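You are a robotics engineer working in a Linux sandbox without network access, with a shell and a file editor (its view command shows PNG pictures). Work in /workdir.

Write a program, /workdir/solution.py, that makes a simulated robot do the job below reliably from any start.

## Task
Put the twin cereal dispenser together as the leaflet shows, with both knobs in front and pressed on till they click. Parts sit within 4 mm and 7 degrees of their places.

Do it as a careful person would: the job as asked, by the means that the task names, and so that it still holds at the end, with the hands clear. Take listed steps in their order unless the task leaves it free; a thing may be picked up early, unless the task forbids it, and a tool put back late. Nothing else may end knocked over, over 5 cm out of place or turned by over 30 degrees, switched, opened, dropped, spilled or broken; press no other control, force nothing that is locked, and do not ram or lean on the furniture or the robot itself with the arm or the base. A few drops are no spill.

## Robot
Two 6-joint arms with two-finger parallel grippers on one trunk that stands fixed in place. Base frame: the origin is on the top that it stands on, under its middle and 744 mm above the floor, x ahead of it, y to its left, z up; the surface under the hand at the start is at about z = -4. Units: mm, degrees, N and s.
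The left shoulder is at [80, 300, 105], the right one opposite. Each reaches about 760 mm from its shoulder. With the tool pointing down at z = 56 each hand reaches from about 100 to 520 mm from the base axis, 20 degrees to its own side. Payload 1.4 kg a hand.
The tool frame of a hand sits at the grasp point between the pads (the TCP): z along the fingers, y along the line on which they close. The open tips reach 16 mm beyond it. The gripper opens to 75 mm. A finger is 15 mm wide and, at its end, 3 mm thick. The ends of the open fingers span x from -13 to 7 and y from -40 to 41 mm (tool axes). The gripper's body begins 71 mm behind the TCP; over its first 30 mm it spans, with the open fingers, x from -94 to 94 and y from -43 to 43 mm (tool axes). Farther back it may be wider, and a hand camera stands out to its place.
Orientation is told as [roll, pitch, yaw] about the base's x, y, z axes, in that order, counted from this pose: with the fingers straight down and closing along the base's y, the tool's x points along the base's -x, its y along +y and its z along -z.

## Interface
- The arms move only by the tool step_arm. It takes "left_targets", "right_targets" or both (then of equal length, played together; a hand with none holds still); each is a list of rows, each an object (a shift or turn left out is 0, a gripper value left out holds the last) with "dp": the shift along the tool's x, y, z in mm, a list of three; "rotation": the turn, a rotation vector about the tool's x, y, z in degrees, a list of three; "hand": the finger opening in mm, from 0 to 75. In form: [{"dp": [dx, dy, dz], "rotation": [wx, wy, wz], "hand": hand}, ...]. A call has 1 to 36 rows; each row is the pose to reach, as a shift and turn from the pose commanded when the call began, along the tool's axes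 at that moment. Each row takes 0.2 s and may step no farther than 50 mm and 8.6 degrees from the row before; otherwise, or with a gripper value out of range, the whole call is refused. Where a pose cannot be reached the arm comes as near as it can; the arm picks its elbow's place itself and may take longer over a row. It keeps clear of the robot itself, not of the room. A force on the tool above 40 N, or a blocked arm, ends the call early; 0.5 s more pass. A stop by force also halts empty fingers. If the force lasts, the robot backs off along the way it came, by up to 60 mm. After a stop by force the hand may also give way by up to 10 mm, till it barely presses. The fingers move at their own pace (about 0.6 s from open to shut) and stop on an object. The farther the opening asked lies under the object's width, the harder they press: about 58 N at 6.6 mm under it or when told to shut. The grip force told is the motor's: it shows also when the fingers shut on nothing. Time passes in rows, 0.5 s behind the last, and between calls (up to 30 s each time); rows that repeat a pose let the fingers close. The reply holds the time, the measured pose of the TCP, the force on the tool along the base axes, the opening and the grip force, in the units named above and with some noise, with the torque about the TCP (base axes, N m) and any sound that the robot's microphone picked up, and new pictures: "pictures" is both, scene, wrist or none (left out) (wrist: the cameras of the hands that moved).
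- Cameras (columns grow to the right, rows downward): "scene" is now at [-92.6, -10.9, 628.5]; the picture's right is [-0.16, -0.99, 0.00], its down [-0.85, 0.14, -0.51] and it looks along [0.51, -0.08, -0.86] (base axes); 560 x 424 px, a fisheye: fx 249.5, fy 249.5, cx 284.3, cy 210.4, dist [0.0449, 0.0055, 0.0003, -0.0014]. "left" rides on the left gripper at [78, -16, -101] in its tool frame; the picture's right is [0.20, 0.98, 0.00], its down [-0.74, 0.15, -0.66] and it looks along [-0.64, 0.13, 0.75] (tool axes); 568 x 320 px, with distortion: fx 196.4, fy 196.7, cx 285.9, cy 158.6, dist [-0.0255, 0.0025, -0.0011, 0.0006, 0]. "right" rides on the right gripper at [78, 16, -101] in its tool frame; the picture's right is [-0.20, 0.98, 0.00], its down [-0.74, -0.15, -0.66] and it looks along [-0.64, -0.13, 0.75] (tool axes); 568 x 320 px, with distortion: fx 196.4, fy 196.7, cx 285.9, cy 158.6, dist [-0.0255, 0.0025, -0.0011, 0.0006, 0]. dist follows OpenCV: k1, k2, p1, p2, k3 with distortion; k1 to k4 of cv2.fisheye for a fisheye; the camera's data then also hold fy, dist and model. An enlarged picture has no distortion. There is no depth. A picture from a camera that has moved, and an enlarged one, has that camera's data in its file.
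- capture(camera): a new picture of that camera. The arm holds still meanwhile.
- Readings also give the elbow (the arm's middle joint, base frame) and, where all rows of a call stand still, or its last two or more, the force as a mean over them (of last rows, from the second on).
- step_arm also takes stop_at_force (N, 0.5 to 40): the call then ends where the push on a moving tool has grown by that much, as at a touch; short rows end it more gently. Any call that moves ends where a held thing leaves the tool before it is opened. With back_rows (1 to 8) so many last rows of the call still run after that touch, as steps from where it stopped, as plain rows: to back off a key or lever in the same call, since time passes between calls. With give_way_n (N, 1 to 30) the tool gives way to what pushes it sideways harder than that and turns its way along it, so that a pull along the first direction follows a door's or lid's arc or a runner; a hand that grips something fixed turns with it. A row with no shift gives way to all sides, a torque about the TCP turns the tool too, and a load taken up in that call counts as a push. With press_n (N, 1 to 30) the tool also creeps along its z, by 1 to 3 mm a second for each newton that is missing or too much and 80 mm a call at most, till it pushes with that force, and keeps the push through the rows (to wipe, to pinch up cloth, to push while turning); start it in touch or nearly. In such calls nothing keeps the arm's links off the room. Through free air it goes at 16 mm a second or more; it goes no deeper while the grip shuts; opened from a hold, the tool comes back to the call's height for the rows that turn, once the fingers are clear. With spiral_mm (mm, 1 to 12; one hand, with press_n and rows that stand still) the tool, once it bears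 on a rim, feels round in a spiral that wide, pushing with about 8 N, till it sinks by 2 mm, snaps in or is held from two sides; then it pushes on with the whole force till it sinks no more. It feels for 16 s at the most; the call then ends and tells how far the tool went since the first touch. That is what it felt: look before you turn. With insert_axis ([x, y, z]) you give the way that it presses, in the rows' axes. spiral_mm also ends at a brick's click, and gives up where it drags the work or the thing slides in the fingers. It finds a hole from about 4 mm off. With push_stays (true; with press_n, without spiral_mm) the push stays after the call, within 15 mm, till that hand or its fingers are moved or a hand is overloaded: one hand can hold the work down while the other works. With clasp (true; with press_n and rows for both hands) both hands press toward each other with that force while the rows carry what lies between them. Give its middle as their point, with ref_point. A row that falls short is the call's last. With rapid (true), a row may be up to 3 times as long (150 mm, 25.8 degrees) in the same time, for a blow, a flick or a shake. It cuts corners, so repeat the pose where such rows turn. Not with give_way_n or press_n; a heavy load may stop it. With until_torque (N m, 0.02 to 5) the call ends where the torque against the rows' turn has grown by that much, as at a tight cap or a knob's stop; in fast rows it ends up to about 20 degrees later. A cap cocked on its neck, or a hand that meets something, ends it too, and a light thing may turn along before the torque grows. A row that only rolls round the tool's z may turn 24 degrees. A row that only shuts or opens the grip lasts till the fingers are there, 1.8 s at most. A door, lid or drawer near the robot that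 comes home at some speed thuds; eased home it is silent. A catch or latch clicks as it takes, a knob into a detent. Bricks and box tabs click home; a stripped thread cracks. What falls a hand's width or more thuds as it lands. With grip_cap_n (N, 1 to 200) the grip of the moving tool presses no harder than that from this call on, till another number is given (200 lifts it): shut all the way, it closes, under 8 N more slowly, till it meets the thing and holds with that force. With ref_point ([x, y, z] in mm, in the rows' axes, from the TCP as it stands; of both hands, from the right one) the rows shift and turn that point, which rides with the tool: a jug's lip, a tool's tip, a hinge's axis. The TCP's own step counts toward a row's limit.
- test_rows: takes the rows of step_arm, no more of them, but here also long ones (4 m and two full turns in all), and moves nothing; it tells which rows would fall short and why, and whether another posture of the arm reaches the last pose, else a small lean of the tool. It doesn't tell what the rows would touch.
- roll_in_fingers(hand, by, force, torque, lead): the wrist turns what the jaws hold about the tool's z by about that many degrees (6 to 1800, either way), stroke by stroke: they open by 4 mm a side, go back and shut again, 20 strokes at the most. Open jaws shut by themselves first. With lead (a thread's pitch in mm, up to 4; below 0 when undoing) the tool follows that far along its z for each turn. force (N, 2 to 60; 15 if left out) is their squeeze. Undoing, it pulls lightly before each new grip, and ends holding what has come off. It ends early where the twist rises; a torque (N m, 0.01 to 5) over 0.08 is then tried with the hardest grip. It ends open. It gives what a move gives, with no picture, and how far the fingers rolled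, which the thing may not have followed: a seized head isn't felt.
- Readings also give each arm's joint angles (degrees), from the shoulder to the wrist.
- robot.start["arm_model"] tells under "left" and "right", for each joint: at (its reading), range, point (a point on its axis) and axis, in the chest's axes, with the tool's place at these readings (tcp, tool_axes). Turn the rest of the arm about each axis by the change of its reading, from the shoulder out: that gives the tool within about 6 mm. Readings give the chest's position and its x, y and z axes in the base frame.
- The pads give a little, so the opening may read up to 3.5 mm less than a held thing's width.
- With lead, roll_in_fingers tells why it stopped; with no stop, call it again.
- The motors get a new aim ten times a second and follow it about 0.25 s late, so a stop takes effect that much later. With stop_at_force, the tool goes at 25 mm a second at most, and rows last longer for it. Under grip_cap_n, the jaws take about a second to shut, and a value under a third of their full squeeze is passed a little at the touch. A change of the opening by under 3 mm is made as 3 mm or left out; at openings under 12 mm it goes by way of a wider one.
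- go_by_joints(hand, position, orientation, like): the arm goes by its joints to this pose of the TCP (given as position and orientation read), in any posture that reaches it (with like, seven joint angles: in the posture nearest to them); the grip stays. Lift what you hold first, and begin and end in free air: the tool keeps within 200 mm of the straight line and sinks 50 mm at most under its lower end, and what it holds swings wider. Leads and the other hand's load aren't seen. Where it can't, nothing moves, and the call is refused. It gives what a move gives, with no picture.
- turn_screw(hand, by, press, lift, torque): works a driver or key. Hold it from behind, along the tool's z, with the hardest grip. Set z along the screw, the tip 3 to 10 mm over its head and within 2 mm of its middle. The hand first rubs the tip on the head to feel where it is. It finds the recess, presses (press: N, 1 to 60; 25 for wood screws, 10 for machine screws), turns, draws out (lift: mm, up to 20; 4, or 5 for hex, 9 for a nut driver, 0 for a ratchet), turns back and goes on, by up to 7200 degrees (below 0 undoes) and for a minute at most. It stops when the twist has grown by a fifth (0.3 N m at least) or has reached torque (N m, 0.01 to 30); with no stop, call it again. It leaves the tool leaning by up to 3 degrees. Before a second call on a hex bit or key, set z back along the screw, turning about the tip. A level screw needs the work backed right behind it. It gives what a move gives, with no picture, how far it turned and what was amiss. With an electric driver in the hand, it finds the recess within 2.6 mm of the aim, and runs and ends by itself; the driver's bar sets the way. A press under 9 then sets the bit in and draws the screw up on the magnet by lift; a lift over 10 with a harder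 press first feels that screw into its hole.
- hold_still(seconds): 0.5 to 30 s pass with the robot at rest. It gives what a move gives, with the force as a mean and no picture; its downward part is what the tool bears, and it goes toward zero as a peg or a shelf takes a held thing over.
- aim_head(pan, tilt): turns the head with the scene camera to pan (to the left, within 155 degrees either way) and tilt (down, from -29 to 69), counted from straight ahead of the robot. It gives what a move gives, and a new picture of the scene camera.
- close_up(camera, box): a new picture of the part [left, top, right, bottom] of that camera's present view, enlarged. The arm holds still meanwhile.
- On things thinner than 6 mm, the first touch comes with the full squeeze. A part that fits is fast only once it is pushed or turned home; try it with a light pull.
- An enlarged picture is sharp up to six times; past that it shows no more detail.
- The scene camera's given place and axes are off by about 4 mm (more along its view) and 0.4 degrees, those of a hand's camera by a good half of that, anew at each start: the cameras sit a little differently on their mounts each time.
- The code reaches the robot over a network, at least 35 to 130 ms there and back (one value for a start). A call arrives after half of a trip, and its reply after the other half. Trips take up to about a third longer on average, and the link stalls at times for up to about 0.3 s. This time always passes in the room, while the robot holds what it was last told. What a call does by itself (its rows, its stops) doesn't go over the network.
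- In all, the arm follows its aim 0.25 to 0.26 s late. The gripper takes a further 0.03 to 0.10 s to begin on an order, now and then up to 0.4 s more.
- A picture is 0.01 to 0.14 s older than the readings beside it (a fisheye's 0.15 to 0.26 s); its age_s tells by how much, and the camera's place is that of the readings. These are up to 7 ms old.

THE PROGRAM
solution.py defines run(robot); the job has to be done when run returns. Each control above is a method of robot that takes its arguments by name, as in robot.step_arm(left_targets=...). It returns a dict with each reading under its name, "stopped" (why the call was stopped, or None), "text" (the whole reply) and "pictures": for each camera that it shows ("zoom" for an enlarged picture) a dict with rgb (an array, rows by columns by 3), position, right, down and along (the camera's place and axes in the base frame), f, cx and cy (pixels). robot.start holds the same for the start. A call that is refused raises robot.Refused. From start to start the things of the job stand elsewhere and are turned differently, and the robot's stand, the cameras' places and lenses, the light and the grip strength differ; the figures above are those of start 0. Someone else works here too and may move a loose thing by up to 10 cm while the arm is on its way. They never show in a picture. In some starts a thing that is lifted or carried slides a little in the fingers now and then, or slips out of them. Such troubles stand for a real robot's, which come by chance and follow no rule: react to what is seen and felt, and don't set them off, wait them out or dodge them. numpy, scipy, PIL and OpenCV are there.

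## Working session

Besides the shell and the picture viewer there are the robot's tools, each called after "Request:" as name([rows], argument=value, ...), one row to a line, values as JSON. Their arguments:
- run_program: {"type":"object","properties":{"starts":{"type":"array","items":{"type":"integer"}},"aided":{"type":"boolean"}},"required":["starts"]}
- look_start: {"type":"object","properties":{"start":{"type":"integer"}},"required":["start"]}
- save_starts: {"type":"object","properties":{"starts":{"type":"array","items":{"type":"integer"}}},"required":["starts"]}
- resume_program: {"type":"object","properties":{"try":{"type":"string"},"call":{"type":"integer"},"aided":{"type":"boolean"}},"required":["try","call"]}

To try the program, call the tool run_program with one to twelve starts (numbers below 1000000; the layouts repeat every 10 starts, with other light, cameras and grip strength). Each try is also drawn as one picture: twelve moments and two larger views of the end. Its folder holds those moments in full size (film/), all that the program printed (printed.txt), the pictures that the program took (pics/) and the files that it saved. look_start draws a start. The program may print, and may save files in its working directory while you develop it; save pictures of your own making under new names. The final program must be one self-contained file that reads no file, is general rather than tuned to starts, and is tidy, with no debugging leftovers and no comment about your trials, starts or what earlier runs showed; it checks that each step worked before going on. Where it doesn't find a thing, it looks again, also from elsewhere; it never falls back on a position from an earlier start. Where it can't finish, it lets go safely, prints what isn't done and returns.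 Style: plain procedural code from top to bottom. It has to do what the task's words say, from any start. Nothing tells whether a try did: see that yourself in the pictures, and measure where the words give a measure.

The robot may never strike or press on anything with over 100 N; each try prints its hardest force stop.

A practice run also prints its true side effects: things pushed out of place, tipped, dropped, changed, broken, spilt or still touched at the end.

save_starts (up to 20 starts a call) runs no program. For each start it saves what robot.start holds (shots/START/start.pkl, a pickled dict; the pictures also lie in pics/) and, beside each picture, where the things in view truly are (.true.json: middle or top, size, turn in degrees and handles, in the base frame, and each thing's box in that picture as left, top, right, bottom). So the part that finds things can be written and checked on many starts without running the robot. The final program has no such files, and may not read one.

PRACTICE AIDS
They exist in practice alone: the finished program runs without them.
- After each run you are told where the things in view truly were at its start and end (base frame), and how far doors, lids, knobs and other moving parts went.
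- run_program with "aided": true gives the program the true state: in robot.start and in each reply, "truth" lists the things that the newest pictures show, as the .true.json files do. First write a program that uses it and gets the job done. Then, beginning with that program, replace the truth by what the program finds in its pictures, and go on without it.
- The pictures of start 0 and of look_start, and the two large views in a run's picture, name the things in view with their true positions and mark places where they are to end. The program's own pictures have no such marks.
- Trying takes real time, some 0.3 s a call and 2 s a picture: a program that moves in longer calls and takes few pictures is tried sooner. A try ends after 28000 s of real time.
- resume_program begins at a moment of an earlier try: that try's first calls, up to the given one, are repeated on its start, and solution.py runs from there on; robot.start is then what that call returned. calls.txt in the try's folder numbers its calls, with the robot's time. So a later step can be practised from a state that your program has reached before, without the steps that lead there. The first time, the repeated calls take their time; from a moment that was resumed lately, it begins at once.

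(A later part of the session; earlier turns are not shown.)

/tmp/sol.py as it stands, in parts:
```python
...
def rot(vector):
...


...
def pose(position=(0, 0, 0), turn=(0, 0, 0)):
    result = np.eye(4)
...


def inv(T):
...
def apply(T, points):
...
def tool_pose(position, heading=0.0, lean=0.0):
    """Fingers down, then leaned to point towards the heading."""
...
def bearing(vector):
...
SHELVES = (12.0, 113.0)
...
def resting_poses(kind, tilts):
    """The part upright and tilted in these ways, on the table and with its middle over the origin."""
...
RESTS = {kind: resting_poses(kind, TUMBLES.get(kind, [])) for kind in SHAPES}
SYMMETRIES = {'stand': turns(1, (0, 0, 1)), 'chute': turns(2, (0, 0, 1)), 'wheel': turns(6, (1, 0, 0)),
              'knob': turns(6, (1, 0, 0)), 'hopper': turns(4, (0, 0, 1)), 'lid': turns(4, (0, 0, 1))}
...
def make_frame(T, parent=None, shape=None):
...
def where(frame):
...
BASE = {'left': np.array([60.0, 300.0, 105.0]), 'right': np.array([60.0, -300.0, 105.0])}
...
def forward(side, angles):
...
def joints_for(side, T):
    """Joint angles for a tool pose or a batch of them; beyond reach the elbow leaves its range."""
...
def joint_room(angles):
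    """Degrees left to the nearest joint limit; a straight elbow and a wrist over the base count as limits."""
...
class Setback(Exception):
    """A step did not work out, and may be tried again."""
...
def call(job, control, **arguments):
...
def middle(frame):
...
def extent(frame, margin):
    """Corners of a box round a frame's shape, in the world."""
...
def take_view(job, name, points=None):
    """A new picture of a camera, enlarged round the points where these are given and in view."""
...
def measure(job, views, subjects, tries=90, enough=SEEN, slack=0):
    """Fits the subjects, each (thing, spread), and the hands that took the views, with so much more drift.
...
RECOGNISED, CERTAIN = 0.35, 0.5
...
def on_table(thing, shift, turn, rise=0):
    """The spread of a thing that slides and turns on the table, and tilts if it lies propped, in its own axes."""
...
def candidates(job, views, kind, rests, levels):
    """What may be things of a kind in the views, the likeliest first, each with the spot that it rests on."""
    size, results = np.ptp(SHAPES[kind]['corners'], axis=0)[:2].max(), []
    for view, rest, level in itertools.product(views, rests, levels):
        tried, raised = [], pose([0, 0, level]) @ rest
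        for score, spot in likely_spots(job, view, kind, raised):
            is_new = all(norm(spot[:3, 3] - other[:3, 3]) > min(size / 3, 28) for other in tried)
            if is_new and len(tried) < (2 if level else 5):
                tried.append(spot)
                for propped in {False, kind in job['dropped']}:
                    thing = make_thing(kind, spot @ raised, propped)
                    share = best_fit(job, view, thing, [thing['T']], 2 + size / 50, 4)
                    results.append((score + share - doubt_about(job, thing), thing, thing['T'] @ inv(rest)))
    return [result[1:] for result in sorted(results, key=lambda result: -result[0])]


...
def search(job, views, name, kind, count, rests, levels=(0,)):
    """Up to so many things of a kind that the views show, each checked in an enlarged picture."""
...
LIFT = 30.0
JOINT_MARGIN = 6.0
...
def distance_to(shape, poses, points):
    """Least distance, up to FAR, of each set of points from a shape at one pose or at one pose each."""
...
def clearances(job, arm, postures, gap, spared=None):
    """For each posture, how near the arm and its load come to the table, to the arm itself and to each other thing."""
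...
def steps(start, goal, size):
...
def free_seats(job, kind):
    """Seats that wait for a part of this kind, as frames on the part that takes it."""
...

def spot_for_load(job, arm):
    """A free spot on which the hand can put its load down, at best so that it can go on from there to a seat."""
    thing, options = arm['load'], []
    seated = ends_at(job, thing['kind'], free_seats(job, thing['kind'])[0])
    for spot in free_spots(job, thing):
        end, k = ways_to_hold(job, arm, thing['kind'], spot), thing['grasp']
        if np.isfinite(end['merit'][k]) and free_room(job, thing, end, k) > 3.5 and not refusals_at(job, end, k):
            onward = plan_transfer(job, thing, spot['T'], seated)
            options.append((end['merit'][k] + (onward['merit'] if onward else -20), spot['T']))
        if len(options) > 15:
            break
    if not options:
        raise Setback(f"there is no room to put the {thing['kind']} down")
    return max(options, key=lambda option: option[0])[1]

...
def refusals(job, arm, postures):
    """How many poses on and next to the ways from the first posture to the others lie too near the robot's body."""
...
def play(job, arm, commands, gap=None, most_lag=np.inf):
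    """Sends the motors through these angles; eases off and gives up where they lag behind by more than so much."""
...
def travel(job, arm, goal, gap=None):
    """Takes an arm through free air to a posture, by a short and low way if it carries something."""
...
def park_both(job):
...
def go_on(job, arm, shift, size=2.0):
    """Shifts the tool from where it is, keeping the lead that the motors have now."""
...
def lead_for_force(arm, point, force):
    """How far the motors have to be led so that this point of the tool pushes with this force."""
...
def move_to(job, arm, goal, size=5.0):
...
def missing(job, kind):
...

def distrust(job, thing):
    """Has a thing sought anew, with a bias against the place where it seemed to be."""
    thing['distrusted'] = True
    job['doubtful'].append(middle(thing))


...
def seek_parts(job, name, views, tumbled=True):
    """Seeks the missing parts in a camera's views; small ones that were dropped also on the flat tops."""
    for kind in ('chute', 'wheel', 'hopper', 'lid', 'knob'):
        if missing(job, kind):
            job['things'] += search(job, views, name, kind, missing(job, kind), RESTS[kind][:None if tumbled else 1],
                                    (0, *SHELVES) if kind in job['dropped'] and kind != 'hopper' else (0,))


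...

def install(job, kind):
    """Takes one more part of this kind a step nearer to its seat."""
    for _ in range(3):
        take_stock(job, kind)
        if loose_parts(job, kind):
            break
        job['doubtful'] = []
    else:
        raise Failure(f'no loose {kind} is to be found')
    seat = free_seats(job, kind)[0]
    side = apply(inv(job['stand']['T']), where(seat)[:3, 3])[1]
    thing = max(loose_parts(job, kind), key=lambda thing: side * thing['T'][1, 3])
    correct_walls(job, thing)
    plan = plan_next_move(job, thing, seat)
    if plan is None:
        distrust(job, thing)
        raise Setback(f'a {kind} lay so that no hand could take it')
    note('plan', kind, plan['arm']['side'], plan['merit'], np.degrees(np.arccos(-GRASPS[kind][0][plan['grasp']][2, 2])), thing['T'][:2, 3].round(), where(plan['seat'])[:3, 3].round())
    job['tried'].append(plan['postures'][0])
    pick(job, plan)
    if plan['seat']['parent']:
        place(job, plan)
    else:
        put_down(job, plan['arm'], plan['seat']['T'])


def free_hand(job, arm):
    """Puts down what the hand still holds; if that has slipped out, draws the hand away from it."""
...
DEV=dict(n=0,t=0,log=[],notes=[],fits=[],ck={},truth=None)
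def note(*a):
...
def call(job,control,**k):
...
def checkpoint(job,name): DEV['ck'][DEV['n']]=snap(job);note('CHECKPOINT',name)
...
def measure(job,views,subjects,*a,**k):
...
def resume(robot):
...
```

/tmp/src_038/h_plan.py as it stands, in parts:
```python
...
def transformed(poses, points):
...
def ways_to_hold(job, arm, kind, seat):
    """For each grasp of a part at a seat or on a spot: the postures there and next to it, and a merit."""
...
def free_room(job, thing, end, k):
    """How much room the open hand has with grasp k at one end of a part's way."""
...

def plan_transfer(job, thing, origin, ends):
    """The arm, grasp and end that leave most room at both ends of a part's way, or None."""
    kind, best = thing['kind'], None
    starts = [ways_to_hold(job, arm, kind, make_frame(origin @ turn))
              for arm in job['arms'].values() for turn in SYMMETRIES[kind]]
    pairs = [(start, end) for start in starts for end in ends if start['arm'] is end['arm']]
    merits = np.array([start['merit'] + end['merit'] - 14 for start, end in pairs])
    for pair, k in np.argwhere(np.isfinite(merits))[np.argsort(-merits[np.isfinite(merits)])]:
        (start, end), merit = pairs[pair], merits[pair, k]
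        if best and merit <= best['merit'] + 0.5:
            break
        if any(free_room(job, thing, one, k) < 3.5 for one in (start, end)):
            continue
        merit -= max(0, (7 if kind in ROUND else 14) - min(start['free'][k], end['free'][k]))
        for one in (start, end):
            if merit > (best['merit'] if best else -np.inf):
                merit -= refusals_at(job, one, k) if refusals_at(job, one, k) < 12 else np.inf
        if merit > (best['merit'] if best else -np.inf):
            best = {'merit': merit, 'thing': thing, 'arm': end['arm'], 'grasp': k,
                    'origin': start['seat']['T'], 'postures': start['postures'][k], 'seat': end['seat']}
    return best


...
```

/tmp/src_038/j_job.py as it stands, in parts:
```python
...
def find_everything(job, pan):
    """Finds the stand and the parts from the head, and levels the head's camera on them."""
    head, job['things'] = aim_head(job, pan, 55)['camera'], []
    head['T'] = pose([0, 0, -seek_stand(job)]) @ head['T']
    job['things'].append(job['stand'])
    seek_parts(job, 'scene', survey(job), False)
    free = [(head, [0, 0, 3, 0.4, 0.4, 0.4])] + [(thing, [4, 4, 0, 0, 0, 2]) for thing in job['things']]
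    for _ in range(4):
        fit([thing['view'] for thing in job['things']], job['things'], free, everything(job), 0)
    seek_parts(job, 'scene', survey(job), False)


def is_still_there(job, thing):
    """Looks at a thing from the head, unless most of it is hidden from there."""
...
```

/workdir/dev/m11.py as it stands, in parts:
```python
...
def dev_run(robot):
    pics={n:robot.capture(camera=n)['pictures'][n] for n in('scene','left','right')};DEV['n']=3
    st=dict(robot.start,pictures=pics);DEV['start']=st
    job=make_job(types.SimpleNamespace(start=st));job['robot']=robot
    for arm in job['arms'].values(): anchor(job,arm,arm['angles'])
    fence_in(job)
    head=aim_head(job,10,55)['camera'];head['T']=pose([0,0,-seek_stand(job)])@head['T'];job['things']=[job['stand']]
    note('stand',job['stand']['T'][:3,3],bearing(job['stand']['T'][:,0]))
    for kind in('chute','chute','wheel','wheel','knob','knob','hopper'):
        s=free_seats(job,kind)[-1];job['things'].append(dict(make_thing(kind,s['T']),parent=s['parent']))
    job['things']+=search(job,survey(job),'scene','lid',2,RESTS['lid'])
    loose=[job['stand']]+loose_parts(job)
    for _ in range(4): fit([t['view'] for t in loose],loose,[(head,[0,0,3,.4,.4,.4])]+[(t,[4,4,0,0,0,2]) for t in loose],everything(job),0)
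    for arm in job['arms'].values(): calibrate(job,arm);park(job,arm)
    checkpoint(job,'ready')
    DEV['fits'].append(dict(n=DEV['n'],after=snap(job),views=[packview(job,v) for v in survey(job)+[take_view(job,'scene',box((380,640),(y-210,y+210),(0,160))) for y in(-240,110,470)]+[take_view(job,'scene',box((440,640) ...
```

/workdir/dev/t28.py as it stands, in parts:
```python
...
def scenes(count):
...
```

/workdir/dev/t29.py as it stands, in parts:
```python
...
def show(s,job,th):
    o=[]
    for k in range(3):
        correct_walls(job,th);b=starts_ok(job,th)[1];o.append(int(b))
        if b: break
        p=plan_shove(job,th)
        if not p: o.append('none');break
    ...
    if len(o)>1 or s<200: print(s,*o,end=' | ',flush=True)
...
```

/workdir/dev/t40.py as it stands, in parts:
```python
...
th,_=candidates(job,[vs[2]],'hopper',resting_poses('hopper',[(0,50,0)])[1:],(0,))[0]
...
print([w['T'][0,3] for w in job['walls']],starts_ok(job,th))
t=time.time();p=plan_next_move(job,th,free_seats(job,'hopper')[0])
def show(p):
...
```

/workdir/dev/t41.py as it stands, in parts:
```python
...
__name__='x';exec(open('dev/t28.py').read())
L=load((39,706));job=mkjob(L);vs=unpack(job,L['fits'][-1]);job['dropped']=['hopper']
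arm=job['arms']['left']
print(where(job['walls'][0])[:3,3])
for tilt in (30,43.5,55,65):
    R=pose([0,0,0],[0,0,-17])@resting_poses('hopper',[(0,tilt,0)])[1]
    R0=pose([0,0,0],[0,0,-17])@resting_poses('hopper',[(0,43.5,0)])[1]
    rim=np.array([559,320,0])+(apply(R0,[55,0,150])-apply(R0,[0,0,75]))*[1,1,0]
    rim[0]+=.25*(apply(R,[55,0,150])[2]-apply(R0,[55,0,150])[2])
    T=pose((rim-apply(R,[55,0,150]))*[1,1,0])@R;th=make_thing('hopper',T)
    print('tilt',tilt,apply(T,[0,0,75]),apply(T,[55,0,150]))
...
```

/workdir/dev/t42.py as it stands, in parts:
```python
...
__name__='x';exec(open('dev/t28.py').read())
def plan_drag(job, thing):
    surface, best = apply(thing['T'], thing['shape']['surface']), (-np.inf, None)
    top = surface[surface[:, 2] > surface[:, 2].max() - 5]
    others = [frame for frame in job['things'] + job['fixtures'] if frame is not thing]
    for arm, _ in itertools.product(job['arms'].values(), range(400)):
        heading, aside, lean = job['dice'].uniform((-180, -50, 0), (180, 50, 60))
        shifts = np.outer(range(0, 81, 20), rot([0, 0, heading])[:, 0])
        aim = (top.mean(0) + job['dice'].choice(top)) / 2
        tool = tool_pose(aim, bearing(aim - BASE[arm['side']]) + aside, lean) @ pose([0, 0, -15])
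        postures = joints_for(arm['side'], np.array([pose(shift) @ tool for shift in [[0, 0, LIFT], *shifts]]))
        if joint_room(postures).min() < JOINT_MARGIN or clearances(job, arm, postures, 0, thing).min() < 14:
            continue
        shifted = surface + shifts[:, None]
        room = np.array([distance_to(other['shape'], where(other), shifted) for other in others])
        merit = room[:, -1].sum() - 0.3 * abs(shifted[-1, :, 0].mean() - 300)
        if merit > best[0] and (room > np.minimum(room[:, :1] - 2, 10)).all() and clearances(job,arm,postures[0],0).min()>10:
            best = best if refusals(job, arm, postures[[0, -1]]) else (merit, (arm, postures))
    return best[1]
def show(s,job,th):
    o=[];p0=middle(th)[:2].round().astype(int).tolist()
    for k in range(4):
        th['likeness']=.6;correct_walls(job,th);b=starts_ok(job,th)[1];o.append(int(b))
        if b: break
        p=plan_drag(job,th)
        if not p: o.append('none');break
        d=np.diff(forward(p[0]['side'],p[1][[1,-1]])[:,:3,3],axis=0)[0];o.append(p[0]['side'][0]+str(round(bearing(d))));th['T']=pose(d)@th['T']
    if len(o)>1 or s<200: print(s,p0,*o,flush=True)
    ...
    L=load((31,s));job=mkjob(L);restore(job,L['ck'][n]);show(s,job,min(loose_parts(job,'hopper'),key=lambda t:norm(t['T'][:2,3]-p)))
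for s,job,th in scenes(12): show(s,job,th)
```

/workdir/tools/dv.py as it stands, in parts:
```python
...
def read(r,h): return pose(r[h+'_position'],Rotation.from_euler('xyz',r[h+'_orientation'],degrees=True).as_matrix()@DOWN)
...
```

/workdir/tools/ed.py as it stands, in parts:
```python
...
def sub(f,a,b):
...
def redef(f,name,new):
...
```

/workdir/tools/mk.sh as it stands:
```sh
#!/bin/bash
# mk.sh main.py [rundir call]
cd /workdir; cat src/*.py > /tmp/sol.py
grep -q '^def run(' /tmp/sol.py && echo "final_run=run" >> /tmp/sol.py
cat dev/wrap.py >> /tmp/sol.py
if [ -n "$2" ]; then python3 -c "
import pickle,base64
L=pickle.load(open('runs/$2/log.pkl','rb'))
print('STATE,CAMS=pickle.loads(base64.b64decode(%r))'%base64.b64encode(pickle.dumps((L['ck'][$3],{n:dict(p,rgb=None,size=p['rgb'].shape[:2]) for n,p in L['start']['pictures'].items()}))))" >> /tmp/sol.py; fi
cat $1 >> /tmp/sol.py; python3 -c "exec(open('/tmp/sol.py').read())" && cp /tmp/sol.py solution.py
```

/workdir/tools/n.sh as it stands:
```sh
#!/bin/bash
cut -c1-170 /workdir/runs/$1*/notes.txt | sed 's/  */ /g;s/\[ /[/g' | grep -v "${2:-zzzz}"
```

```bash
cd /workdir; cat tools/ed.py; cat > /tmp/e.py <<'E'
exec(open('/workdir/tools/ed.py').read())
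sub('c_parts',"SYMMETRIES = {","LEANING_HOPPER = resting_poses('hopper', [(0, tilt, 0) for tilt in (33, 48, 63, 77)])[1:]\nSYMMETRIES = {")
sub('g_find',"for propped in {False, kind in job['dropped']}:","for propped in {abs(rest[2, :3]).max() < 0.99, kind in job['dropped']}:")
sub('j_job','''    """Seeks the missing parts in a camera's views; small ones that were dropped also on the flat tops."""
    for kind in ('chute', 'wheel', 'hopper', 'lid', 'knob'):
        if missing(job, kind):
            job['things'] += search(job, views, name, kind, missing(job, kind), RESTS[kind][:None if tumbled else 1],
                                    (0, *SHELVES) if kind in job['dropped'] and kind != 'hopper' else (0,))
''','''    """Seeks the missing parts in a camera's views; after a drop, a hopper may lean, and others may lie on flat tops."""
    for kind in ('chute', 'wheel', 'hopper', 'lid', 'knob'):
        rests, levels = RESTS[kind][:None if tumbled else 1], (0,)
        if kind in job['dropped']:
            rests, levels = (rests + LEANING_HOPPER, levels) if kind == 'hopper' else (rests, levels + SHELVES)
        if missing(job, kind):
            job['things'] += search(job, views, name, kind, missing(job, kind), rests, levels)
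''')
sub('h_plan','''def spot_for_load(''','''def plan_drag(job, thing):
    """An arm, the pose on a part's top of its shut fingers, and the shift that draws it into free room; or None."""
    surface, best = apply(thing['T'], thing['shape']['surface']), (-np.inf, None)
    top = surface[surface[:, 2] > surface[:, 2].max() - 5]
    others = [frame for frame in job['things'] + job['fixtures'] if frame is not thing]
    for arm, _ in itertools.product(job['arms'].values(), range(1000)):
        heading, length, aside, lean = job['dice'].uniform((-180, 40, -50, 0), (180, 100, 50, 70))
        way = rot([0, 0, heading])[:, 0]
        aim, shifts = (top.mean(0) + job['dice'].choice(top)) / 2 - 8 * way, np.linspace(0, length * way, 5)
        tool = tool_pose(aim, bearing(aim - BASE[arm['side']]) + aside, lean) @ pose([0, 0, -15])
        postures = joints_for(arm['side'], np.array([pose(shift) @ tool for shift in [(0, 0, LIFT), *shifts]]))
        if joint_room(postures).min() < JOINT_MARGIN or clearances(job, arm, postures, 0, thing).min() < 14:
            continue
        room = np.array([distance_to(other['shape'], where(other), surface + shifts[:, None]) for other in others])
        merit = room[:, -1].sum() + 0.1 * length - 0.3 * abs(aim[0] + shifts[-1, 0] - 300)
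        if merit > best[0] and (room > np.minimum(room[:, :1] - 2, 8)).all() and not refusals(job, arm, postures[::5]):
            best = merit, (arm, inv(thing['T']) @ tool, shifts[-1])
    return best[1]


def spot_for_load(''')
sub('j_job','''def install(''','''def drag(job, thing, arm, touch, shift):
    """Bears lightly on a part's top and draws it over the table."""
    travel(job, arm, joints_for(arm['side'], pose([0, 0, LIFT]) @ thing['T'] @ touch), 0)
    if measure(job, [take_view(job, arm['side'])], [(thing, on_table(thing, 5, 5))], 200):
        move_to(job, arm, thing['T'] @ touch)
        lead = lead_for_force(arm, arm['hand']['T'][:3, 3], [0, 0, -6])
        play(job, arm, steps(arm['command'], arm['command'] + lead, 1))
        note('drag from', arm['hand']['T'][:3, 3], (thing['T'] @ touch)[:3, 3], arm['hand']['T'][:3, 2], shift, arm['force'])
        go_on(job, arm, shift, 4)
        note('drag to', arm['hand']['T'][:3, 3], arm['force'])
        move_to(job, arm, pose([0, 0, LIFT]) @ arm['hand']['T'])


def install(''')
sub('j_job','''        distrust(job, thing)
        raise Setback(f'a {kind} lay so''','''        distrust(job, thing)
        way_out = thing['likeness'] > CERTAIN and extent(thing, 0)[:, 2].min() < 20 and plan_drag(job, thing)
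        if way_out:
            drag(job, thing, *way_out)
        raise Setback(f'a {kind} lay so''')
E
python3 /tmp/e.py; python3 - <<'E'
s=open('/workdir/dev/m11.py').read()
s=s[:s.index("    DEV['fits'].append")]+"""    job['dropped']=['hopper']
    for _ in range(5):
        try:
            for arm in job["arms"].values(): free_hand(job,arm)
            if free_seats(job,"hopper"): install(job,"hopper")
        except Setback as s: note("SETBACK",s)
        checkpoint(job,'x');note('TRUE',[(t['name'][-6:],t['centre'],t['yaw']) for t in call(job,'capture',camera='scene').get('truth',[]) if t['name'][-6:] in('hopper','eaflet')])
    park_both(job)
"""
open('/workdir/dev/m11.py','w').write(s)
E
tools/mk.sh dev/m11.py
```

```text
import re
def sub(f,a,b):
    p='/workdir/src/'+f;s=open(p).read();assert a in s,(f,a);open(p,'w').write(s.replace(a,b))
def redef(f,name,new):
    p='/workdir/src/'+f;s=open(p).read();a=s.index('def '+name+'(');m=re.search(r'\n\n\n(?=\S)',s[a:])
    open(p,'w').write(s[:a]+(new.strip('\n')+(s[a+m.start():] if m else '\n') if new else s[a+m.end():] if m else ''))Traceback (most recent call last):
  File "/tmp/e.py", line 2, in <module>
    sub('c_parts',"SYMMETRIES = {","LEANING_HOPPER = resting_poses('hopper', [(0, tilt, 0) for tilt in (33, 48, 63, 77)])[1:]\nSYMMETRIES = {")
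    ~~~^^^^^^^^^^^^^^^^^^^^^^^^^^^^^^^^^^^^^^^^^^^^^^^^^^^^^^^^^^^^^^^^^^^^^^^^^^^^^^^^^^^^^^^^^^^^^^^^^^^^^^^^^^^^^^^^^^^^^^^^^^^^^^^^^^^^^^^^
  File "<string>", line 3, in sub
FileNotFoundError: [Errno 2] No such file or directory: '/workdir/src/c_parts'
```

```bash
cd /workdir; sed -i -E "s/^sub\('([a-z_]+)'/sub('\1.py'/" /tmp/e.py; python3 /tmp/e.py && tools/mk.sh dev/m11.py && grep -c 'def drag' solution.py
```

```text
1
```

Request:
resume_program(try="038_start706", call=562, aided=true)

```text
start 706: the program ran to its end; ended at 1247 s after 1041 calls; force stops 0; side effects: none; picture: runs/040_start706/film.png
truly, at the start (base frame, mm): dispenser stand middle [410.0, 60.0, 56.0], turned -103.0 degrees; dispenser chute middle [289.0, 212.0, 31.0], turned -133.0 degrees; paddle wheel middle [229.0, 370.0, 20.0], turned -110.0 degrees; cereal hopper middle [465.0, 280.0, 75.0], turned -95.0 degrees; hopper lid middle [524.0, 464.0, 16.0], turned -108.0 degrees; dispenser chute middle [186.0, -85.0, 31.0], turned -55.0 degrees; paddle wheel middle [281.0, -162.0, 20.0], turned -124.0 degrees; cereal hopper middle [430.0, -169.0, 75.0], turned -110.0 degrees; hopper lid middle [339.0, -338.0, 16.0], turned -78.0 degrees; dispenser knob middle [381.0, 493.0, 16.0], turned -105.0 degrees; dispenser knob middle [173.0, -264.0, 16.0], turned -98.0 degrees; oatmeal box middle [668.0, -346.0, 85.0], turned -101.0 degrees; oatmeal box middle [639.0, -493.0, 85.0], turned -101.0 degrees; cereal dispenser leaflet middle [700.0, 330.0, 132.0], turned -103.0 degrees
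truly, at the end (base frame, mm): dispenser stand middle [410.0, 60.0, 56.0], turned -103.0 degrees; dispenser chute middle [418.0, 124.0, 126.0], turned -103.0 degrees; paddle wheel middle [412.0, 125.0, 140.0], turned -104.0 degrees; cereal hopper middle [387.0, 0.0, 224.0], turned -103.0 degrees; hopper lid middle [524.0, 464.0, 16.0], turned -108.0 degrees; dispenser chute middle [387.0, 0.0, 126.0], turned -104.0 degrees; paddle wheel middle [380.0, 1.0, 140.0], turned -104.0 degrees; cereal hopper middle [180.0, -134.0, 55.0], turned -17.0 degrees; hopper lid middle [339.0, -338.0, 16.0], turned -78.0 degrees; dispenser knob middle [373.0, 135.0, 140.0], turned -104.0 degrees; dispenser knob middle [341.0, 11.0, 140.0], turned -104.0 degrees
```

```bash
cd /workdir; tools/n.sh 040_start706 'camfit\|glide\|best_fit [ls]\|measure stand' | cut -c1-150 | head -70
```

```text
9 766s table -11.20 -58 -474 766
15 770s stand [411.57 57. 0. ] -13.78
39 825s CHECKPOINT ready
45 825s best_fit hopper 0.22 [492. 445. 0.] 79 [0. 0. 1.]
45 825s best_fit hopper 0.24 [486. 435. 5.] 78 [-0. -0. 1.]
45 825s best_fit hopper 0.16 [410. 363. 0.] 71 [0. 0. 1.]
45 825s best_fit hopper 0.15 [401. 370. 3.] 72 [-0. 0. 1.]
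45 825s best_fit hopper 0.23 [442. 455. 0.] 78 [0. 0. 1.]
45 825s best_fit hopper 0.28 [433. 463. -2.] 76 [-0. 0. 1.]
45 825s best_fit hopper 0.17 [537. 421. 0.] 10 [0. 0. 1.]
45 825s best_fit hopper 0.22 [545. 434. 4.] 10 [0. 0. 1.]
45 825s best_fit hopper 0.19 [533. 316. 0.] 78 [0. 0. 1.]
45 825s best_fit hopper 0.21 [528. 326. 0.] 83 [0. 0. 1.]
45 825s best_fit hopper 0.23 [51. 589. 55.] -12 [-1. -0. 0.]
45 825s best_fit hopper 0.26 [48. 580. 59.] -2 [-1. 0. 0.]
45 825s best_fit hopper 0.26 [153. 765. 55.] -101 [-1. 0. 0.]
45 825s best_fit hopper 0.27 [152. 770. 54.] 19 [-1. 0. -0.]
45 825s best_fit hopper 0.21 [591. 242. 55.] 93 [-1. -0. 0.]
45 825s best_fit hopper 0.23 [591. 244. 60.] -5 [-1. -0. -0.]
45 825s best_fit hopper 0.17 [214. 628. 55.] 167 [-1. 0. 0.]
45 825s best_fit hopper 0.24 [212. 632. 56.] -20 [-1. 0. -0.]
45 825s best_fit hopper 0.17 [132. 670. 55.] -100 [-1. -0. 0.]
45 825s best_fit hopper 0.24 [130. 658. 55.] -86 [-1. 0. 0.]
45 825s best_fit hopper 0.22 [587. 333. 150.] 68 [0. 0. -1.]
45 825s best_fit hopper 0.24 [589. 323. 151.] 70 [0. -0. -1.]
45 825s best_fit hopper 0.24 [530. 465. 150.] 71 [0. 0. -1.]
45 825s best_fit hopper 0.28 [529. 463. 149.] 72 [0. 0. -1.]
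45 825s best_fit hopper 0.17 [423. 249. 150.] 68 [0. 0. -1.]
45 825s best_fit hopper 0.20 [422. 249. 148.] 73 [-0. -0. -1.]
45 825s best_fit hopper 0.18 [562. 268. 150.] 6 [-0. 0. -1.]
45 825s best_fit hopper 0.20 [561. 269. 150.] 6 [0. 0. -1.]
45 825s best_fit hopper 0.22 [123. 614. 150.] 78 [0. 0. -1.]
45 825s best_fit hopper 0.23 [122. 609. 156.] 78 [0. -0. -1.]
45 825s best_fit hopper 0.36 [499. 433. 21.] 78 [-1. -0. 1.]
45 825s best_fit hopper 0.24 [651. 387. 17.] 167 [-1. 0. 1.]
45 825s best_fit hopper 0.24 [590. 342. 18.] -18 [-1. -0. 1.]
45 825s best_fit hopper 0.31 [207. 497. 18.] 87 [-1. 0. 1.]
45 825s best_fit hopper 0.29 [244. 489. 19.] 84 [-1. 0. 1.]
45 825s best_fit hopper 0.68 [515. 339. 23.] -22 [-1. -0. 1.]
45 825s best_fit hopper 0.23 [426. 467. 23.] -11 [-1. 0. 1.]
45 825s best_fit hopper 0.24 [414. 427. 26.] -1 [-1. 0. 1.]
45 825s best_fit hopper 0.24 [668. 430. 22.] 95 [-1. -0. 1.]
45 825s best_fit hopper 0.33 [494. 434. 21.] 82 [-1. 0. 1.]
45 825s best_fit hopper 0.23 [135. 682. 29.] -96 [-1. 0. 0.]
45 825s best_fit hopper 0.19 [446. 493. 31.] -33 [-1. 0. 1.]
45 825s best_fit hopper 0.17 [234. 657. 26.] -102 [-1. -0. 1.]
45 825s best_fit hopper 0.15 [265. 447. 30.] -22 [-1. -0. 1.]
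45 825s best_fit hopper 0.33 [600. 276. 31.] 91 [-1. -0. 0.]
45 825s best_fit hopper 0.22 [636. 273. 39.] 121 [-1. 0. 0.]
45 825s best_fit hopper 0.29 [572. 179. 44.] 110 [-1. 0. 0.]
45 825s best_fit hopper 0.17 [81. 185. 43.] -10 [-1. -0. 0.]
45 825s best_fit hopper 0.20 [138. 187. 38.] -20 [-1. -0. 0.]
45 825s best_fit hopper 0.20 [131. 669. 41.] -87 [-1. 0. 0.]
46 825s best_fit hopper 0.73 [515. 339. 23.] -23 [-1. -0. 1.]
864 952s measure hopper True 0.68 d [3.2 3.3 -0.9 1. -0.9 0.8] l[0.4 -0.5 2.6 0.1 0.3 0.1]
866 956s drag from [571.19 300.52 174.06] [569.77 300.63 175.59] [0.68 0.32 -0.66] [-96.53 4.05 0. ] [1.8 -1.2 6.8]
867 962s drag to [458.7 304.98 143.08] [1.3 0.5 0.7]
868 963s SETBACK a hopper lay so that no hand could take it
868 963s CHECKPOINT x
869 963s TRUE [('hopper', [494.0, 341.0, 75.0], -115.0), ('hopper', [388.0, -1.0, 224.0], -105.0), ('eaflet', [706.0, 331.0, 132.0], -102.0)]
876 968s best_fit hopper 0.69 [501. 340. 0.] 64 [0. 0. 1.]
876 968s best_fit hopper 0.72 [499. 339. 1.] 64 [0. 0. 1.]
876 968s best_fit hopper 0.18 [406. 263. 0.] 51 [0. 0. 1.]
876 968s best_fit hopper 0.19 [406. 256. 2.] 43 [0. -0. 1.]
876 968s best_fit hopper 0.20 [405. 292. 0.] 77 [0. 0. 1.]
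876 968s best_fit hopper 0.21 [404. 291. -0.] 77 [-0. 0. 1.]
876 968s best_fit hopper 0.22 [462. 275. 0.] 64 [0. 0. 1.]
876 968s best_fit hopper 0.25 [465. 276. -3.] 65 [0. -0. 1.]
876 968s best_fit hopper 0.20 [424. 467. 0.] 72 [0. 0. 1.]
876 968s best_fit hopper 0.25 [438. 454. -1.] 77 [-0. -0. 1.]
```

```bash
cd /workdir; tools/n.sh 040_start706 'camfit\|glide\|best_fit [ls]\|measure stand\|best_fit hopper 0.[0-3]\|CHECK' | awk '$1>876' | cut -c1-140 | head -50
```

```text
877 968s best_fit hopper 0.63 [500. 339. 0.] 64 [0. 0. 1.]
877 968s plan hopper left 10.49 60.00 [500. 339.] [390. -3. 149.]
879 1005s measure hopper True 0.81 d [-2.5 0. 0. 0. 0. 0.2] l[-1.2 -0.9 -1.8 0.1 -0.1 -0.6]
882 1011s measure hopper True 0.78 d [0.7 -0.4 0. 0. 0. 0.2] l[0.2 1.3 -0.4 -0.4 -0. 0. ]
884 1014s measure hopper True 0.78 d [0.5 -0.1 0. 0. 0. 0. ] l[-0.2 0.2 0.6 -0.1 0.1 -0.1]
885 1015s gap 0 2.90
887 1017s measure hopper True 0.78 d [-0.3 -0.6 -0.1 -0.1 0.1 0.2] l[0.5 -0.7 0.6 0. 0.1 -0. ]
890 1037s SETBACK something is in the way of the left arm
891 1037s TRUE [('hopper', [381.0, -72.0, 351.0], -113.0), ('hopper', [384.0, -34.0, 227.0], -94.0)]
932 1056s measure hopper True 0.76 d [-3.9 0.1 0.2 -0.2 1.6 -0.4] l[-0.6 -1.3 0.5 0.4 -0.2 -0.1]
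937 1065s gap 15.50 15.70
945 1074s best_fit hopper 0.74 [394. 379. 0.] 61 [0. 0. 1.]
945 1074s best_fit hopper 0.78 [392. 378. 2.] 61 [0. 0. 1.]
945 1074s best_fit hopper 0.45 [680. 206. 44.] 103 [-1. -0. 0.]
946 1074s best_fit hopper 0.62 [393. 379. 0.] 61 [0. 0. 1.]
955 1074s plan hopper left 10.19 60.00 [393. 379.] [390. -3. 149.]
957 1114s measure hopper True 0.77 d [-1. -1. 0. 0. 0. -0.1] l[-0.2 -0.3 0.2 -0. 0. 0.2]
959 1117s measure hopper True 0.80 d [-0.1 -0.2 0. 0. 0. 0.1] l[0.4 1. -0.8 -0.2 -0. -0.1]
961 1120s measure hopper True 0.77 d [1.2 -0.2 0. 0. 0. -0. ] l[-0.7 -0.1 0.5 0. -0.1 0.1]
962 1122s gap 0 2.90
964 1124s measure hopper True 0.76 d [0. -0.3 0.1 -0.2 0.1 -0.3] l[1.1 -0.5 -0.1 0.2 0.1 -0.2]
969 1152s watching True [10. 3. 103. 52. -59. -63.]
972 1152s measure hopper True 0.44 d [-4. -0.8 -7.1 -0.3 0.8 0.2] l[-0.1 4.7 0.6 -0.9 0.3 1. ] r[0.5 3.6 2. -0.8 -0.2 0.8]
977 1157s measure hopper True 0.44 d [-0.7 -0. -0.1 0. -0.1 -0. ] l[0.3 -1.7 -1.7 0.3 -0.1 0.1] r[-0.1 0.1 0.2 -0.1 0. -0. ]
977 1157s line_up hopper [-2.07 -2.67 7.92 -0.33 0.16 -0.65]
982 1163s measure hopper True 0.46 d [0.8 -0.3 0.1 -0.1 -0. 0.2] l[1.2 -0.7 0.4 -0. 0.1 0.2] r[0.1 0.1 -0.3 0. -0. 0.1]
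982 1163s line_up hopper [0.66 -0.12 -1.19 -0.08 0.1 0.18]
983 1166s down hopper [5.49 -0.26 8.29 -1.02 -1.84 -0.12] [-0.1 -0.9 0.8]
986 1166s measure hopper True 0.46 d [-0.5 1.9 0.9 0.8 0.2 0.4] l[-0.8 -2.4 -1.3 0.4 -0.1 -0.1] r[0.3 -0.2 -0.5 0.1 -0. 0. ]
986 1166s short 10.01
991 1171s measure hopper True 0.44 d [0.1 -1. -0.5 -0.5 0. -0.4] l[0.2 -0.7 0.8 0.1 0. 0. ] r[-0. 0.1 -0.3 0. -0. 0. ]
991 1171s line_up hopper [-1.25 -1.24 4.87 -0.41 -0.18 -0.8 ]
1000 1186s measure hopper True 0.38 d [7.9 -1.2 -2.1 -0.4 -3.2 0.2] l[0.7 -0.3 1.4 -0. 0.3 -0.1] r[0.1 -0.1 -0.1 -0.1 -0. -0. ]
1000 1186s line_up hopper [1.4 -4.73 -4.07 -0.62 -0.95 -0.34]
1007 1196s measure hopper True 0.52 d [-0.6 2.2 -0.4 -0.3 0.1 0.5] l[-0.1 -3.4 -0.2 0.3 -0.1 0.1] r[0.2 -0.4 -0.6 0.1 0. -0. ]
1007 1196s line_up hopper [0.32 -1. -1.32 -0.17 0.62 0.01]
1015 1208s measure hopper True 0.55 d [-0.3 -1.7 -4.6 -0.8 -0.1 -0.4] l[-1. -0.2 0.1 -0.1 -0.4 -0.1] r[0.1 -0.2 -0.4 0.1 0. -0. ]
1015 1208s line_up hopper [1.4 -1.39 -5.76 -0.87 -0.19 0.01]
1020 1214s measure hopper True 0.54 d [-0.7 -0.2 -0.1 -0.1 0.2 -0. ] l[-0.7 0.2 -1.2 -0. -0.2 -0.1] r[0.1 0.2 -0.2 0. 0. -0.1]
1020 1214s line_up hopper [-0.85 -0.54 1.43 0. -0.35 0.06]
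1024 1218s measure hopper True 0.56 d [0.2 0.1 -0. 0.1 0. 0. ] l[0.4 -0. 0.7 -0.1 -0. 0. ] r[0.1 -0. -0.3 0.1 0. -0. ]
1024 1218s line_up hopper [0.46 0.06 -0.86 0.21 0.11 0.43]
1025 1222s down hopper [0.92 0.54 0.85 -0.31 -0.29 0.37] [-0.8 -0.3 -1.9]
1028 1222s measure hopper True 0.51 d [0.1 1.5 0.4 0.5 -0.1 -0.3] l[0.6 0.6 2.8 -0. 0.2 -0.4] r[-0.3 -0.9 1.1 -0.1 0.1 -0. ]
1028 1222s short 0.49
1030 1225s gap 15.50 15.40
1034 1228s seated hopper [0.28 -0.26 -0.77 -0.45 0.29 0.32] 0.62 0.56
1035 1228s TRUE [('hopper', [387.0, 0.0, 224.0], -103.0), ('hopper', [180.0, -134.0, 55.0], -17.0)]
1036 1228s TRUE [('hopper', [387.0, 0.0, 224.0], -103.0), ('hopper', [180.0, -134.0, 55.0], -17.0)]
1037 1228s TRUE [('hopper', [387.0, 0.0, 224.0], -103.0), ('hopper', [180.0, -134.0, 55.0], -17.0)]
```

```bash
cd /workdir; sed -i "s/s=free_seats(job,kind)\[-1\]/s=min(free_seats(job,kind),key=lambda s:where(s)[1,3])/" dev/m11.py
cat > dev/m9.py <<'E'
def dev_run(robot):
    job=resume(robot);job['dropped']=['hopper'];n=len(free_seats(job,"hopper"))
    for _ in range(6):
        note('TRUE',[(t['name'][-6:],t['centre'],t['yaw']) for t in call(job,'capture',camera='scene').get('truth',[]) if t['name'][-6:] in('hopper','eaflet')])
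        try:
            for arm in job["arms"].values(): free_hand(job,arm)
            if len(free_seats(job,"hopper"))<n: break
            checkpoint(job,'x');install(job,"hopper")
        except Setback as s: note("SETBACK",s)
    park_both(job)
E
python3 - <<'E'
s=open('/workdir/dev/t42.py').read()
a=s.index('def plan_drag');b=s.index('def show')
s=s[:a]+s[b:]
s=s.replace("d=np.diff(forward(p[0]['side'],p[1][[1,-1]])[:,:3,3],axis=0)[0]","d=p[2]").replace("for s,job,th in scenes(12): show(s,job,th)","if len(sys.argv)>1:\n  for s,job,th in scenes(12): show(s,job,th)")
open('/workdir/dev/t42.py','w').write(s)
E
time python3 dev/t42.py; tools/mk.sh dev/m9.py 031_start147 421
```

```text
141 [334, -315] 4
148 [634, -175] 0 none
145 [520, 221] 0 l98 0 l133 0 l-174 15
147 [505, 46] 0 r-112 4
real	0m18.752s
user	0m18.711s
sys	0m0.172s
```

Request:
resume_program(try="031_start147", call=421, aided=true)

```text
start 147: the program ran to its end; ended at 970 s after 446 calls; force stops 0; side effects: none; picture: runs/041_start147/film.png
truly, at the start (base frame, mm): dispenser stand middle [382.0, 61.0, 48.0], turned -104.0 degrees; dispenser chute middle [201.0, 240.0, 23.0], turned -132.0 degrees; paddle wheel middle [318.0, 347.0, 13.0], turned -98.0 degrees; cereal hopper middle [446.0, 271.0, 67.0], turned -103.0 degrees; hopper lid middle [475.0, 455.0, 8.0], turned -111.0 degrees; dispenser chute middle [230.0, -123.0, 23.0], turned -50.0 degrees; paddle wheel middle [211.0, -215.0, 13.0], turned -84.0 degrees; cereal hopper middle [430.0, -174.0, 67.0], turned -109.0 degrees; hopper lid middle [394.0, -357.0, 8.0], turned -122.0 degrees; dispenser knob middle [368.0, 426.0, 8.0], turned -92.0 degrees; dispenser knob middle [224.0, -306.0, 8.0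], turned -125.0 degrees; oatmeal box middle [666.0, -344.0, 77.0], turned -99.0 degrees; oatmeal box middle [643.0, -492.0, 77.0], turned -99.0 degrees
truly, at the end (base frame, mm): dispenser stand middle [289.0, 58.0, 48.0], turned -105.0 degrees; dispenser chute middle [299.0, 123.0, 118.0], turned -105.0 degrees; paddle wheel middle [318.0, 347.0, 13.0], turned -98.0 degrees; cereal hopper middle [446.0, 271.0, 67.0], turned -103.0 degrees; hopper lid middle [475.0, 455.0, 8.0], turned -111.0 degrees; dispenser chute middle [265.0, -1.0, 118.0], turned -105.0 degrees; paddle wheel middle [211.0, -215.0, 13.0], turned -84.0 degrees; cereal hopper middle [501.0, 78.0, 47.0], turned -100.0 degrees; hopper lid middle [394.0, -357.0, 8.0], turned -122.0 degrees; dispenser knob middle [368.0, 426.0, 8.0], turned -92.0 degrees; dispenser knob middle [224.0, -306.0, 8.0], turned -125.0 degrees
```

```bash
cd /workdir; tools/n.sh 041_start147 'camfit\|glide\|best_fit [lswk]\|measure\|best_fit hopper 0.[0-4]\|CHECK\|line_up\|gap' | cut -c1-140 | head -50
```

```text
1 0s TRUE [('hopper', [446.0, 271.0, 67.0], -103.0), ('hopper', [496.0, 44.0, 47.0], -96.0)]
4 0s best_fit hopper 0.65 [453. 270. 0.] 78 [0. 0. 1.]
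13 0s best_fit hopper 0.59 [497. -33. 55.] 84 [-1. -0. 0.]
55 563s drag from [488.02 84.72 117.88] [484.56 85.68 114.74] [0.33 0.88 -0.33] [-38.24 -79.66 -0. ] [0.4 -1.1 7.3]
56 568s drag to [453.7 9.02 118.11] [0.9 1.1 8.2]
57 570s SETBACK a hopper lay so that no hand could take it
58 570s TRUE [('hopper', [446.0, 271.0, 67.0], -103.0), ('hopper', [496.0, 44.0, 47.0], -96.0), ('eaflet', [703.0, 326.0, 124.0], -104.0)]
63 579s best_fit hopper 0.67 [453. 270. 0.] 78 [0. 0. 1.]
72 579s best_fit hopper 0.59 [497. -33. 55.] 84 [-1. -0. 0.]
116 636s drag from [488.59 53.27 125.43] [487.1 52.23 121.55] [0.3 -0.5 -0.81] [-30.59 -71.47 -0. ] [-0.7 0.5 8.7]
117 640s drag to [453.18 -16.42 119.11] [-0.4 0.1 4.1]
118 642s SETBACK a hopper lay so that no hand could take it
119 642s TRUE [('hopper', [446.0, 271.0, 67.0], -103.0), ('hopper', [497.0, 54.0, 47.0], -96.0), ('eaflet', [703.0, 326.0, 124.0], -104.0)]
124 650s best_fit hopper 0.68 [453. 270. 0.] 78 [0. 0. 1.]
133 650s best_fit hopper 0.62 [498. -22. 55.] 84 [-1. -0. 0.]
223 724s drag from [503.5 50.91 122.95] [496.6 47.97 120.39] [0.29 0.69 -0.66] [-47.64 -85.25 -0. ] [-0.8 0.5 7.1]
224 729s drag to [430.5 -46.92 72.04] [0.6 0.6 0.2]
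225 731s SETBACK a hopper lay so that no hand could take it
226 731s TRUE [('hopper', [446.0, 271.0, 67.0], -103.0), ('hopper', [499.0, 68.0, 47.0], -97.0)]
230 738s best_fit hopper 0.66 [453. 270. 0.] 78 [0. 0. 1.]
239 738s best_fit hopper 0.61 [498. -9. 55.] 83 [-1. 0. 0.]
292 800s drag from [477.61 80.63 126.43] [478.17 79.52 121.64] [0.55 0.17 -0.81] [-24.16 -80.34 -0. ] [0. -1.8 8.1]
293 805s drag to [458.17 10.13 122.31] [-0.5 1.5 2.4]
294 807s SETBACK a hopper lay so that no hand could take it
295 807s TRUE [('hopper', [446.0, 271.0, 67.0], -103.0), ('hopper', [500.0, 76.0, 47.0], -98.0), ('eaflet', [703.0, 326.0, 124.0], -104.0)]
300 817s best_fit hopper 0.66 [453. 270. 0.] 78 [0. 0. 1.]
309 817s best_fit hopper 0.59 [498. 0. 55.] 82 [-1. 0. 0.]
359 875s drag from [491.16 80.12 120.37] [487.66 76.47 117.83] [0.29 0.82 -0.49] [-28.81 -46.05 -0. ] [-2. -0.5 6.4]
360 878s drag to [463.83 39.78 120.77] [0.9 0.8 7.9]
361 880s SETBACK a hopper lay so that no hand could take it
362 880s TRUE [('hopper', [446.0, 271.0, 67.0], -103.0), ('hopper', [500.0, 77.0, 47.0], -98.0), ('eaflet', [703.0, 326.0, 124.0], -104.0)]
366 887s best_fit hopper 0.68 [453. 270. 0.] 78 [0. 0. 1.]
375 887s best_fit hopper 0.58 [498. 1. 55.] 82 [-1. 0. 0.]
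442 956s drag from [486.93 82.22 124.65] [484.01 85.69 121.62] [0.62 0.2 -0.76] [-20.19 -37.04 -0. ] [-0.7 0.9 8.2]
443 959s drag to [480.24 52.18 128.81] [1.6 1.3 7.8]
444 961s SETBACK a hopper lay so that no hand could take it
446 970s real 673 cpu 326
```

```bash
cd /workdir; cat > /tmp/e.py <<'E'
exec(open('/workdir/tools/ed.py').read())
redef('h_plan.py','plan_drag','''
def plan_shove(job, thing):
    """An arm, and the two poses between which its shut fingers push or rake a part into free room; or None."""
    surface, best = apply(thing['T'], thing['shape']['surface']), (-np.inf, None)
    others = [frame for frame in job['things'] + job['fixtures'] if frame is not thing]
    for arm, _ in itertools.product(job['arms'].values(), range(2500)):
        heading, aside, lean = job['dice'].uniform((-180, -70, -20), (180, 70, 60))
        way, aim = rot([0, 0, heading])[:, 0], (middle(thing) + 3 * job['dice'].choice(surface)) / 4
        tool = tool_pose(aim, bearing(aim - BASE[arm['side']]) + aside, lean) @ pose([0, 0, -15])
        tools = np.linspace(pose(-200 * way), pose(100 * way), 31) @ tool
        gaps = distance_to(thing['shape'], thing['T'], transformed(tools, arm['fingers'][0]['shape']['surface'][::4]))
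        first = np.argmax(gaps < 0)
        tools = tools[first - 3:first + job['dice'].integers(4, 10)]
        postures = joints_for(arm['side'], tools)
        if first < 3 or joint_room(postures).min() < JOINT_MARGIN or abs(postures[:, 4]).max() > 70:
            continue
        if min(clearances(job, arm, postures, 0, thing).min(), clearances(job, arm, postures[0], 0).min()) < 12:
            continue
        shifted = surface + (tools[2:] - tools[2])[:, None, :3, 3]
        room = np.array([distance_to(other['shape'], where(other), shifted) for other in others])
        merit = room[:, -1].sum() + len(tools) - 0.3 * (gaps.min() + abs(shifted[-1, :, 0].mean() - 300))
        if merit > best[0] and (room > np.minimum(room[:, :1] - 2, 8)).all():
            best = best if refusals(job, arm, postures[[0, -1]]) else (merit, (arm, inv(thing['T']) @ tools[[0, -1]]))
    return best[1]
''')
redef('j_job.py','drag','''
def shove(job, thing, arm, stroke):
    """Takes the shut fingers next to a part, looks at it from there, and pushes it over the table."""
    travel(job, arm, joints_for(arm['side'], thing['T'] @ stroke[0]), 0)
    if measure(job, [take_view(job, arm['side'])], [(thing, on_table(thing, 5, 5))], 200):
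        start, end = thing['T'] @ stroke
        note('shove', start[:3, 3], end[:3, 3], start[:3, 2])
        for goal in (start, end, (start + end) / 2):
            move_to(job, arm, goal, 4)
''')
sub('j_job.py','plan_drag(','plan_shove(');sub('j_job.py',' drag(job',' shove(job')
E
python3 /tmp/e.py; sed -i "s/plan_drag/plan_shove/;s/d=p\[2\]/d=np.diff((th['T']@p[1])[:,:3,3],axis=0)[0];d*=1-20\/norm(d)/" dev/t42.py; time python3 dev/t42.py all; cat >> dev/t40.py <<'E'
E
python3 - <<'E'
s=open('/workdir/dev/t40.py').read()
s=s[:s.index('t=time.time();p=plan_next')]+"""
for _ in range(4):
    t=time.time();p=plan_shove(job,th)
    if p: a,b=th['T']@p[1];print(a[:3,3],b[:3,3],a[:3,2],time.time()-t)
    else: print(None)
"""
exec(s)
E
```

```text
141 [334, -315] 4
148 [634, -175] 0 none
145 [520, 221] 0 none
147 [505, 46] 0 r91 0 r52 0 none
220 [326, -205] 0 r116 5
220 [571, 245] 0 none
220 [283, -156] 0 l-68 0 r110 0 r-76 0 r121
221 [443, -103] 0 r-173 40
221 [526, -115] 0 r83 0 r99 0 r86 0 r86
221 [185, 434] 0 l-47 0 l-22 37
222 [396, -207] 0 r1 0 r83 0 r-108 0 r68
222 [509, 265] 0 l151 1
222 [540, 340] 0 l-153 0 l161 4
222 [633, 253] 0 l-132 0 l-112 30
Still running in the background as job /tmp/bash_jobs.1000/6b704f204b89 (pid 14842).
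```

```bash
cd /workdir; J=/tmp/bash_jobs.1000/6b704f204b89; cat $J/rc 2>/dev/null; tail -n +15 $J/stdout; cat $J/stderr; ps -p $(cat $J/pid) -o pid,etime,cmd | cut -c1-100; grep -n 'def shove\|def plan_shove\|drag' src/*.py
```

```text
0
223 [258, -30] 0 r123 0 r90 0 r80 10
223 [51, -115] 0 r-178 0 r180 0 none
226 [300, 262] 0 l91 8
227 [541, 229] 0 none
249 [331, 389] 0 l128 35
249 [472, 494] 0 l-105 5
249 [240, -36] 0 r122 0 r96 0 l-107 0 r78
249 [378, 425] 0 l160 14
249 [509, 426] 0 none
[np.float64(0.0), np.float64(0.0), np.float64(0.0)] (0, 0)
[ 609.47  390.27  137.01] [ 510.30  342.67  137.01] [ 0.63 -0.56 -0.53] 10.31015920639038
[ 630.18  307.53  149.55] [ 531.20  321.75  149.55] [ 0.62 -0.29 -0.73] 10.339960098266602
[ 643.01  372.54  156.74] [ 538.15  339.30  156.74] [ 0.73  0.14 -0.67] 10.237134218215942
[ 601.27  389.38  136.00] [ 539.25  338.84  136.00] [ 0.66 -0.37 -0.66] 9.95203161239624

real	16m33.873s
user	17m3.939s
sys	0m0.478s
  PID     ELAPSED CMD
src/h_plan.py:247:def plan_shove(job, thing):
src/j_job.py:351:def shove(job, thing, arm, stroke):
```

```bash
cd /workdir; cat > /tmp/e.py <<'E'
exec(open('/workdir/tools/ed.py').read())
sub('h_plan.py','''def plan_transfer(''','''def starts_at(job, kind, T):
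    return [ways_to_hold(job, arm, kind, make_frame(T @ turn))
            for arm in job['arms'].values() for turn in SYMMETRIES[kind]]


def plan_transfer(''')
sub('h_plan.py','''    starts = [ways_to_hold(job, arm, kind, make_frame(origin @ turn))
              for arm in job['arms'].values() for turn in SYMMETRIES[kind]]
    pairs = [(start, end) for start in starts for''','''    pairs = [(start, end) for start in starts_at(job, kind, origin) for''')
redef('h_plan.py','plan_shove','''
def strokes_against(job, arm, thing):
    """Random level ways, as tool poses, along which the shut fingers meet a part and nothing else."""
    surface, finger = apply(thing['T'], thing['shape']['surface']), arm['fingers'][0]['shape']['surface'][::4]
    for heading, aside, lean in job['dice'].uniform((-180, -70, -20), (180, 70, 60), (2500, 3)):
        way, aim = rot([0, 0, heading])[:, 0], (middle(thing) + 3 * job['dice'].choice(surface)) / 4
        tool = tool_pose(aim, bearing(aim - BASE[arm['side']]) + aside, lean) @ pose([0, 0, -15])
        tools = np.linspace(pose(-200 * way), pose(100 * way), 31) @ tool
        touch = np.argmax(distance_to(thing['shape'], thing['T'], transformed(tools, finger)) < 0)
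        tools = tools[touch - 3:touch + job['dice'].integers(4, 10)]
        postures = joints_for(arm['side'], tools)
        if touch >= 3 and joint_room(postures).min() > JOINT_MARGIN and abs(postures[:, 4]).max() < 70:
            if clearances(job, arm, postures[0], 0).min() > 12 and clearances(job, arm, postures, 0, thing).min() > 12:
                yield tools


def plan_shove(job, thing):
    """An arm and a stroke that push or rake a part into free room, at best to where it can be gripped; or None."""
    surface, options = apply(thing['T'], thing['shape']['surface']), []
    others = [frame for frame in job['things'] + job['fixtures'] if frame is not thing]
    for arm in job['arms'].values():
        for tools in itertools.islice(strokes_against(job, arm, thing), 120):
            shifts = (tools[2:] - tools[2])[:, :3, 3]
            room = np.array([distance_to(other['shape'], where(other), surface + shifts[:, None]) for other in others])
            if (room > np.minimum(room[:, :1] - 2, 8)).all():
                holds = (k for start in starts_at(job, thing['kind'], pose(shifts[-1]) @ thing['T'])
                         for k in np.flatnonzero(np.isfinite(start['merit'])) if free_room(job, thing, start, k) > 5)
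                merit = 25 * len(list(itertools.islice(holds, 6))) + room[:, -1].sum() + len(tools)
                options.append((merit - 0.3 * abs(middle(thing)[0] + shifts[-1, 0] - 300), arm, tools[[0, -1]]))
    for _, arm, stroke in sorted(options, key=lambda option: -option[0]):
        if not refusals(job, arm, joints_for(arm['side'], stroke)):
            return arm, inv(thing['T']) @ stroke
    return None
''')
E
python3 /tmp/e.py; (OMP_NUM_THREADS=1 OPENBLAS_NUM_THREADS=1 nohup python3 dev/t42.py all > /tmp/t42.txt 2>&1 &); tools/mk.sh dev/m11.py
```

```text
(no output)
```

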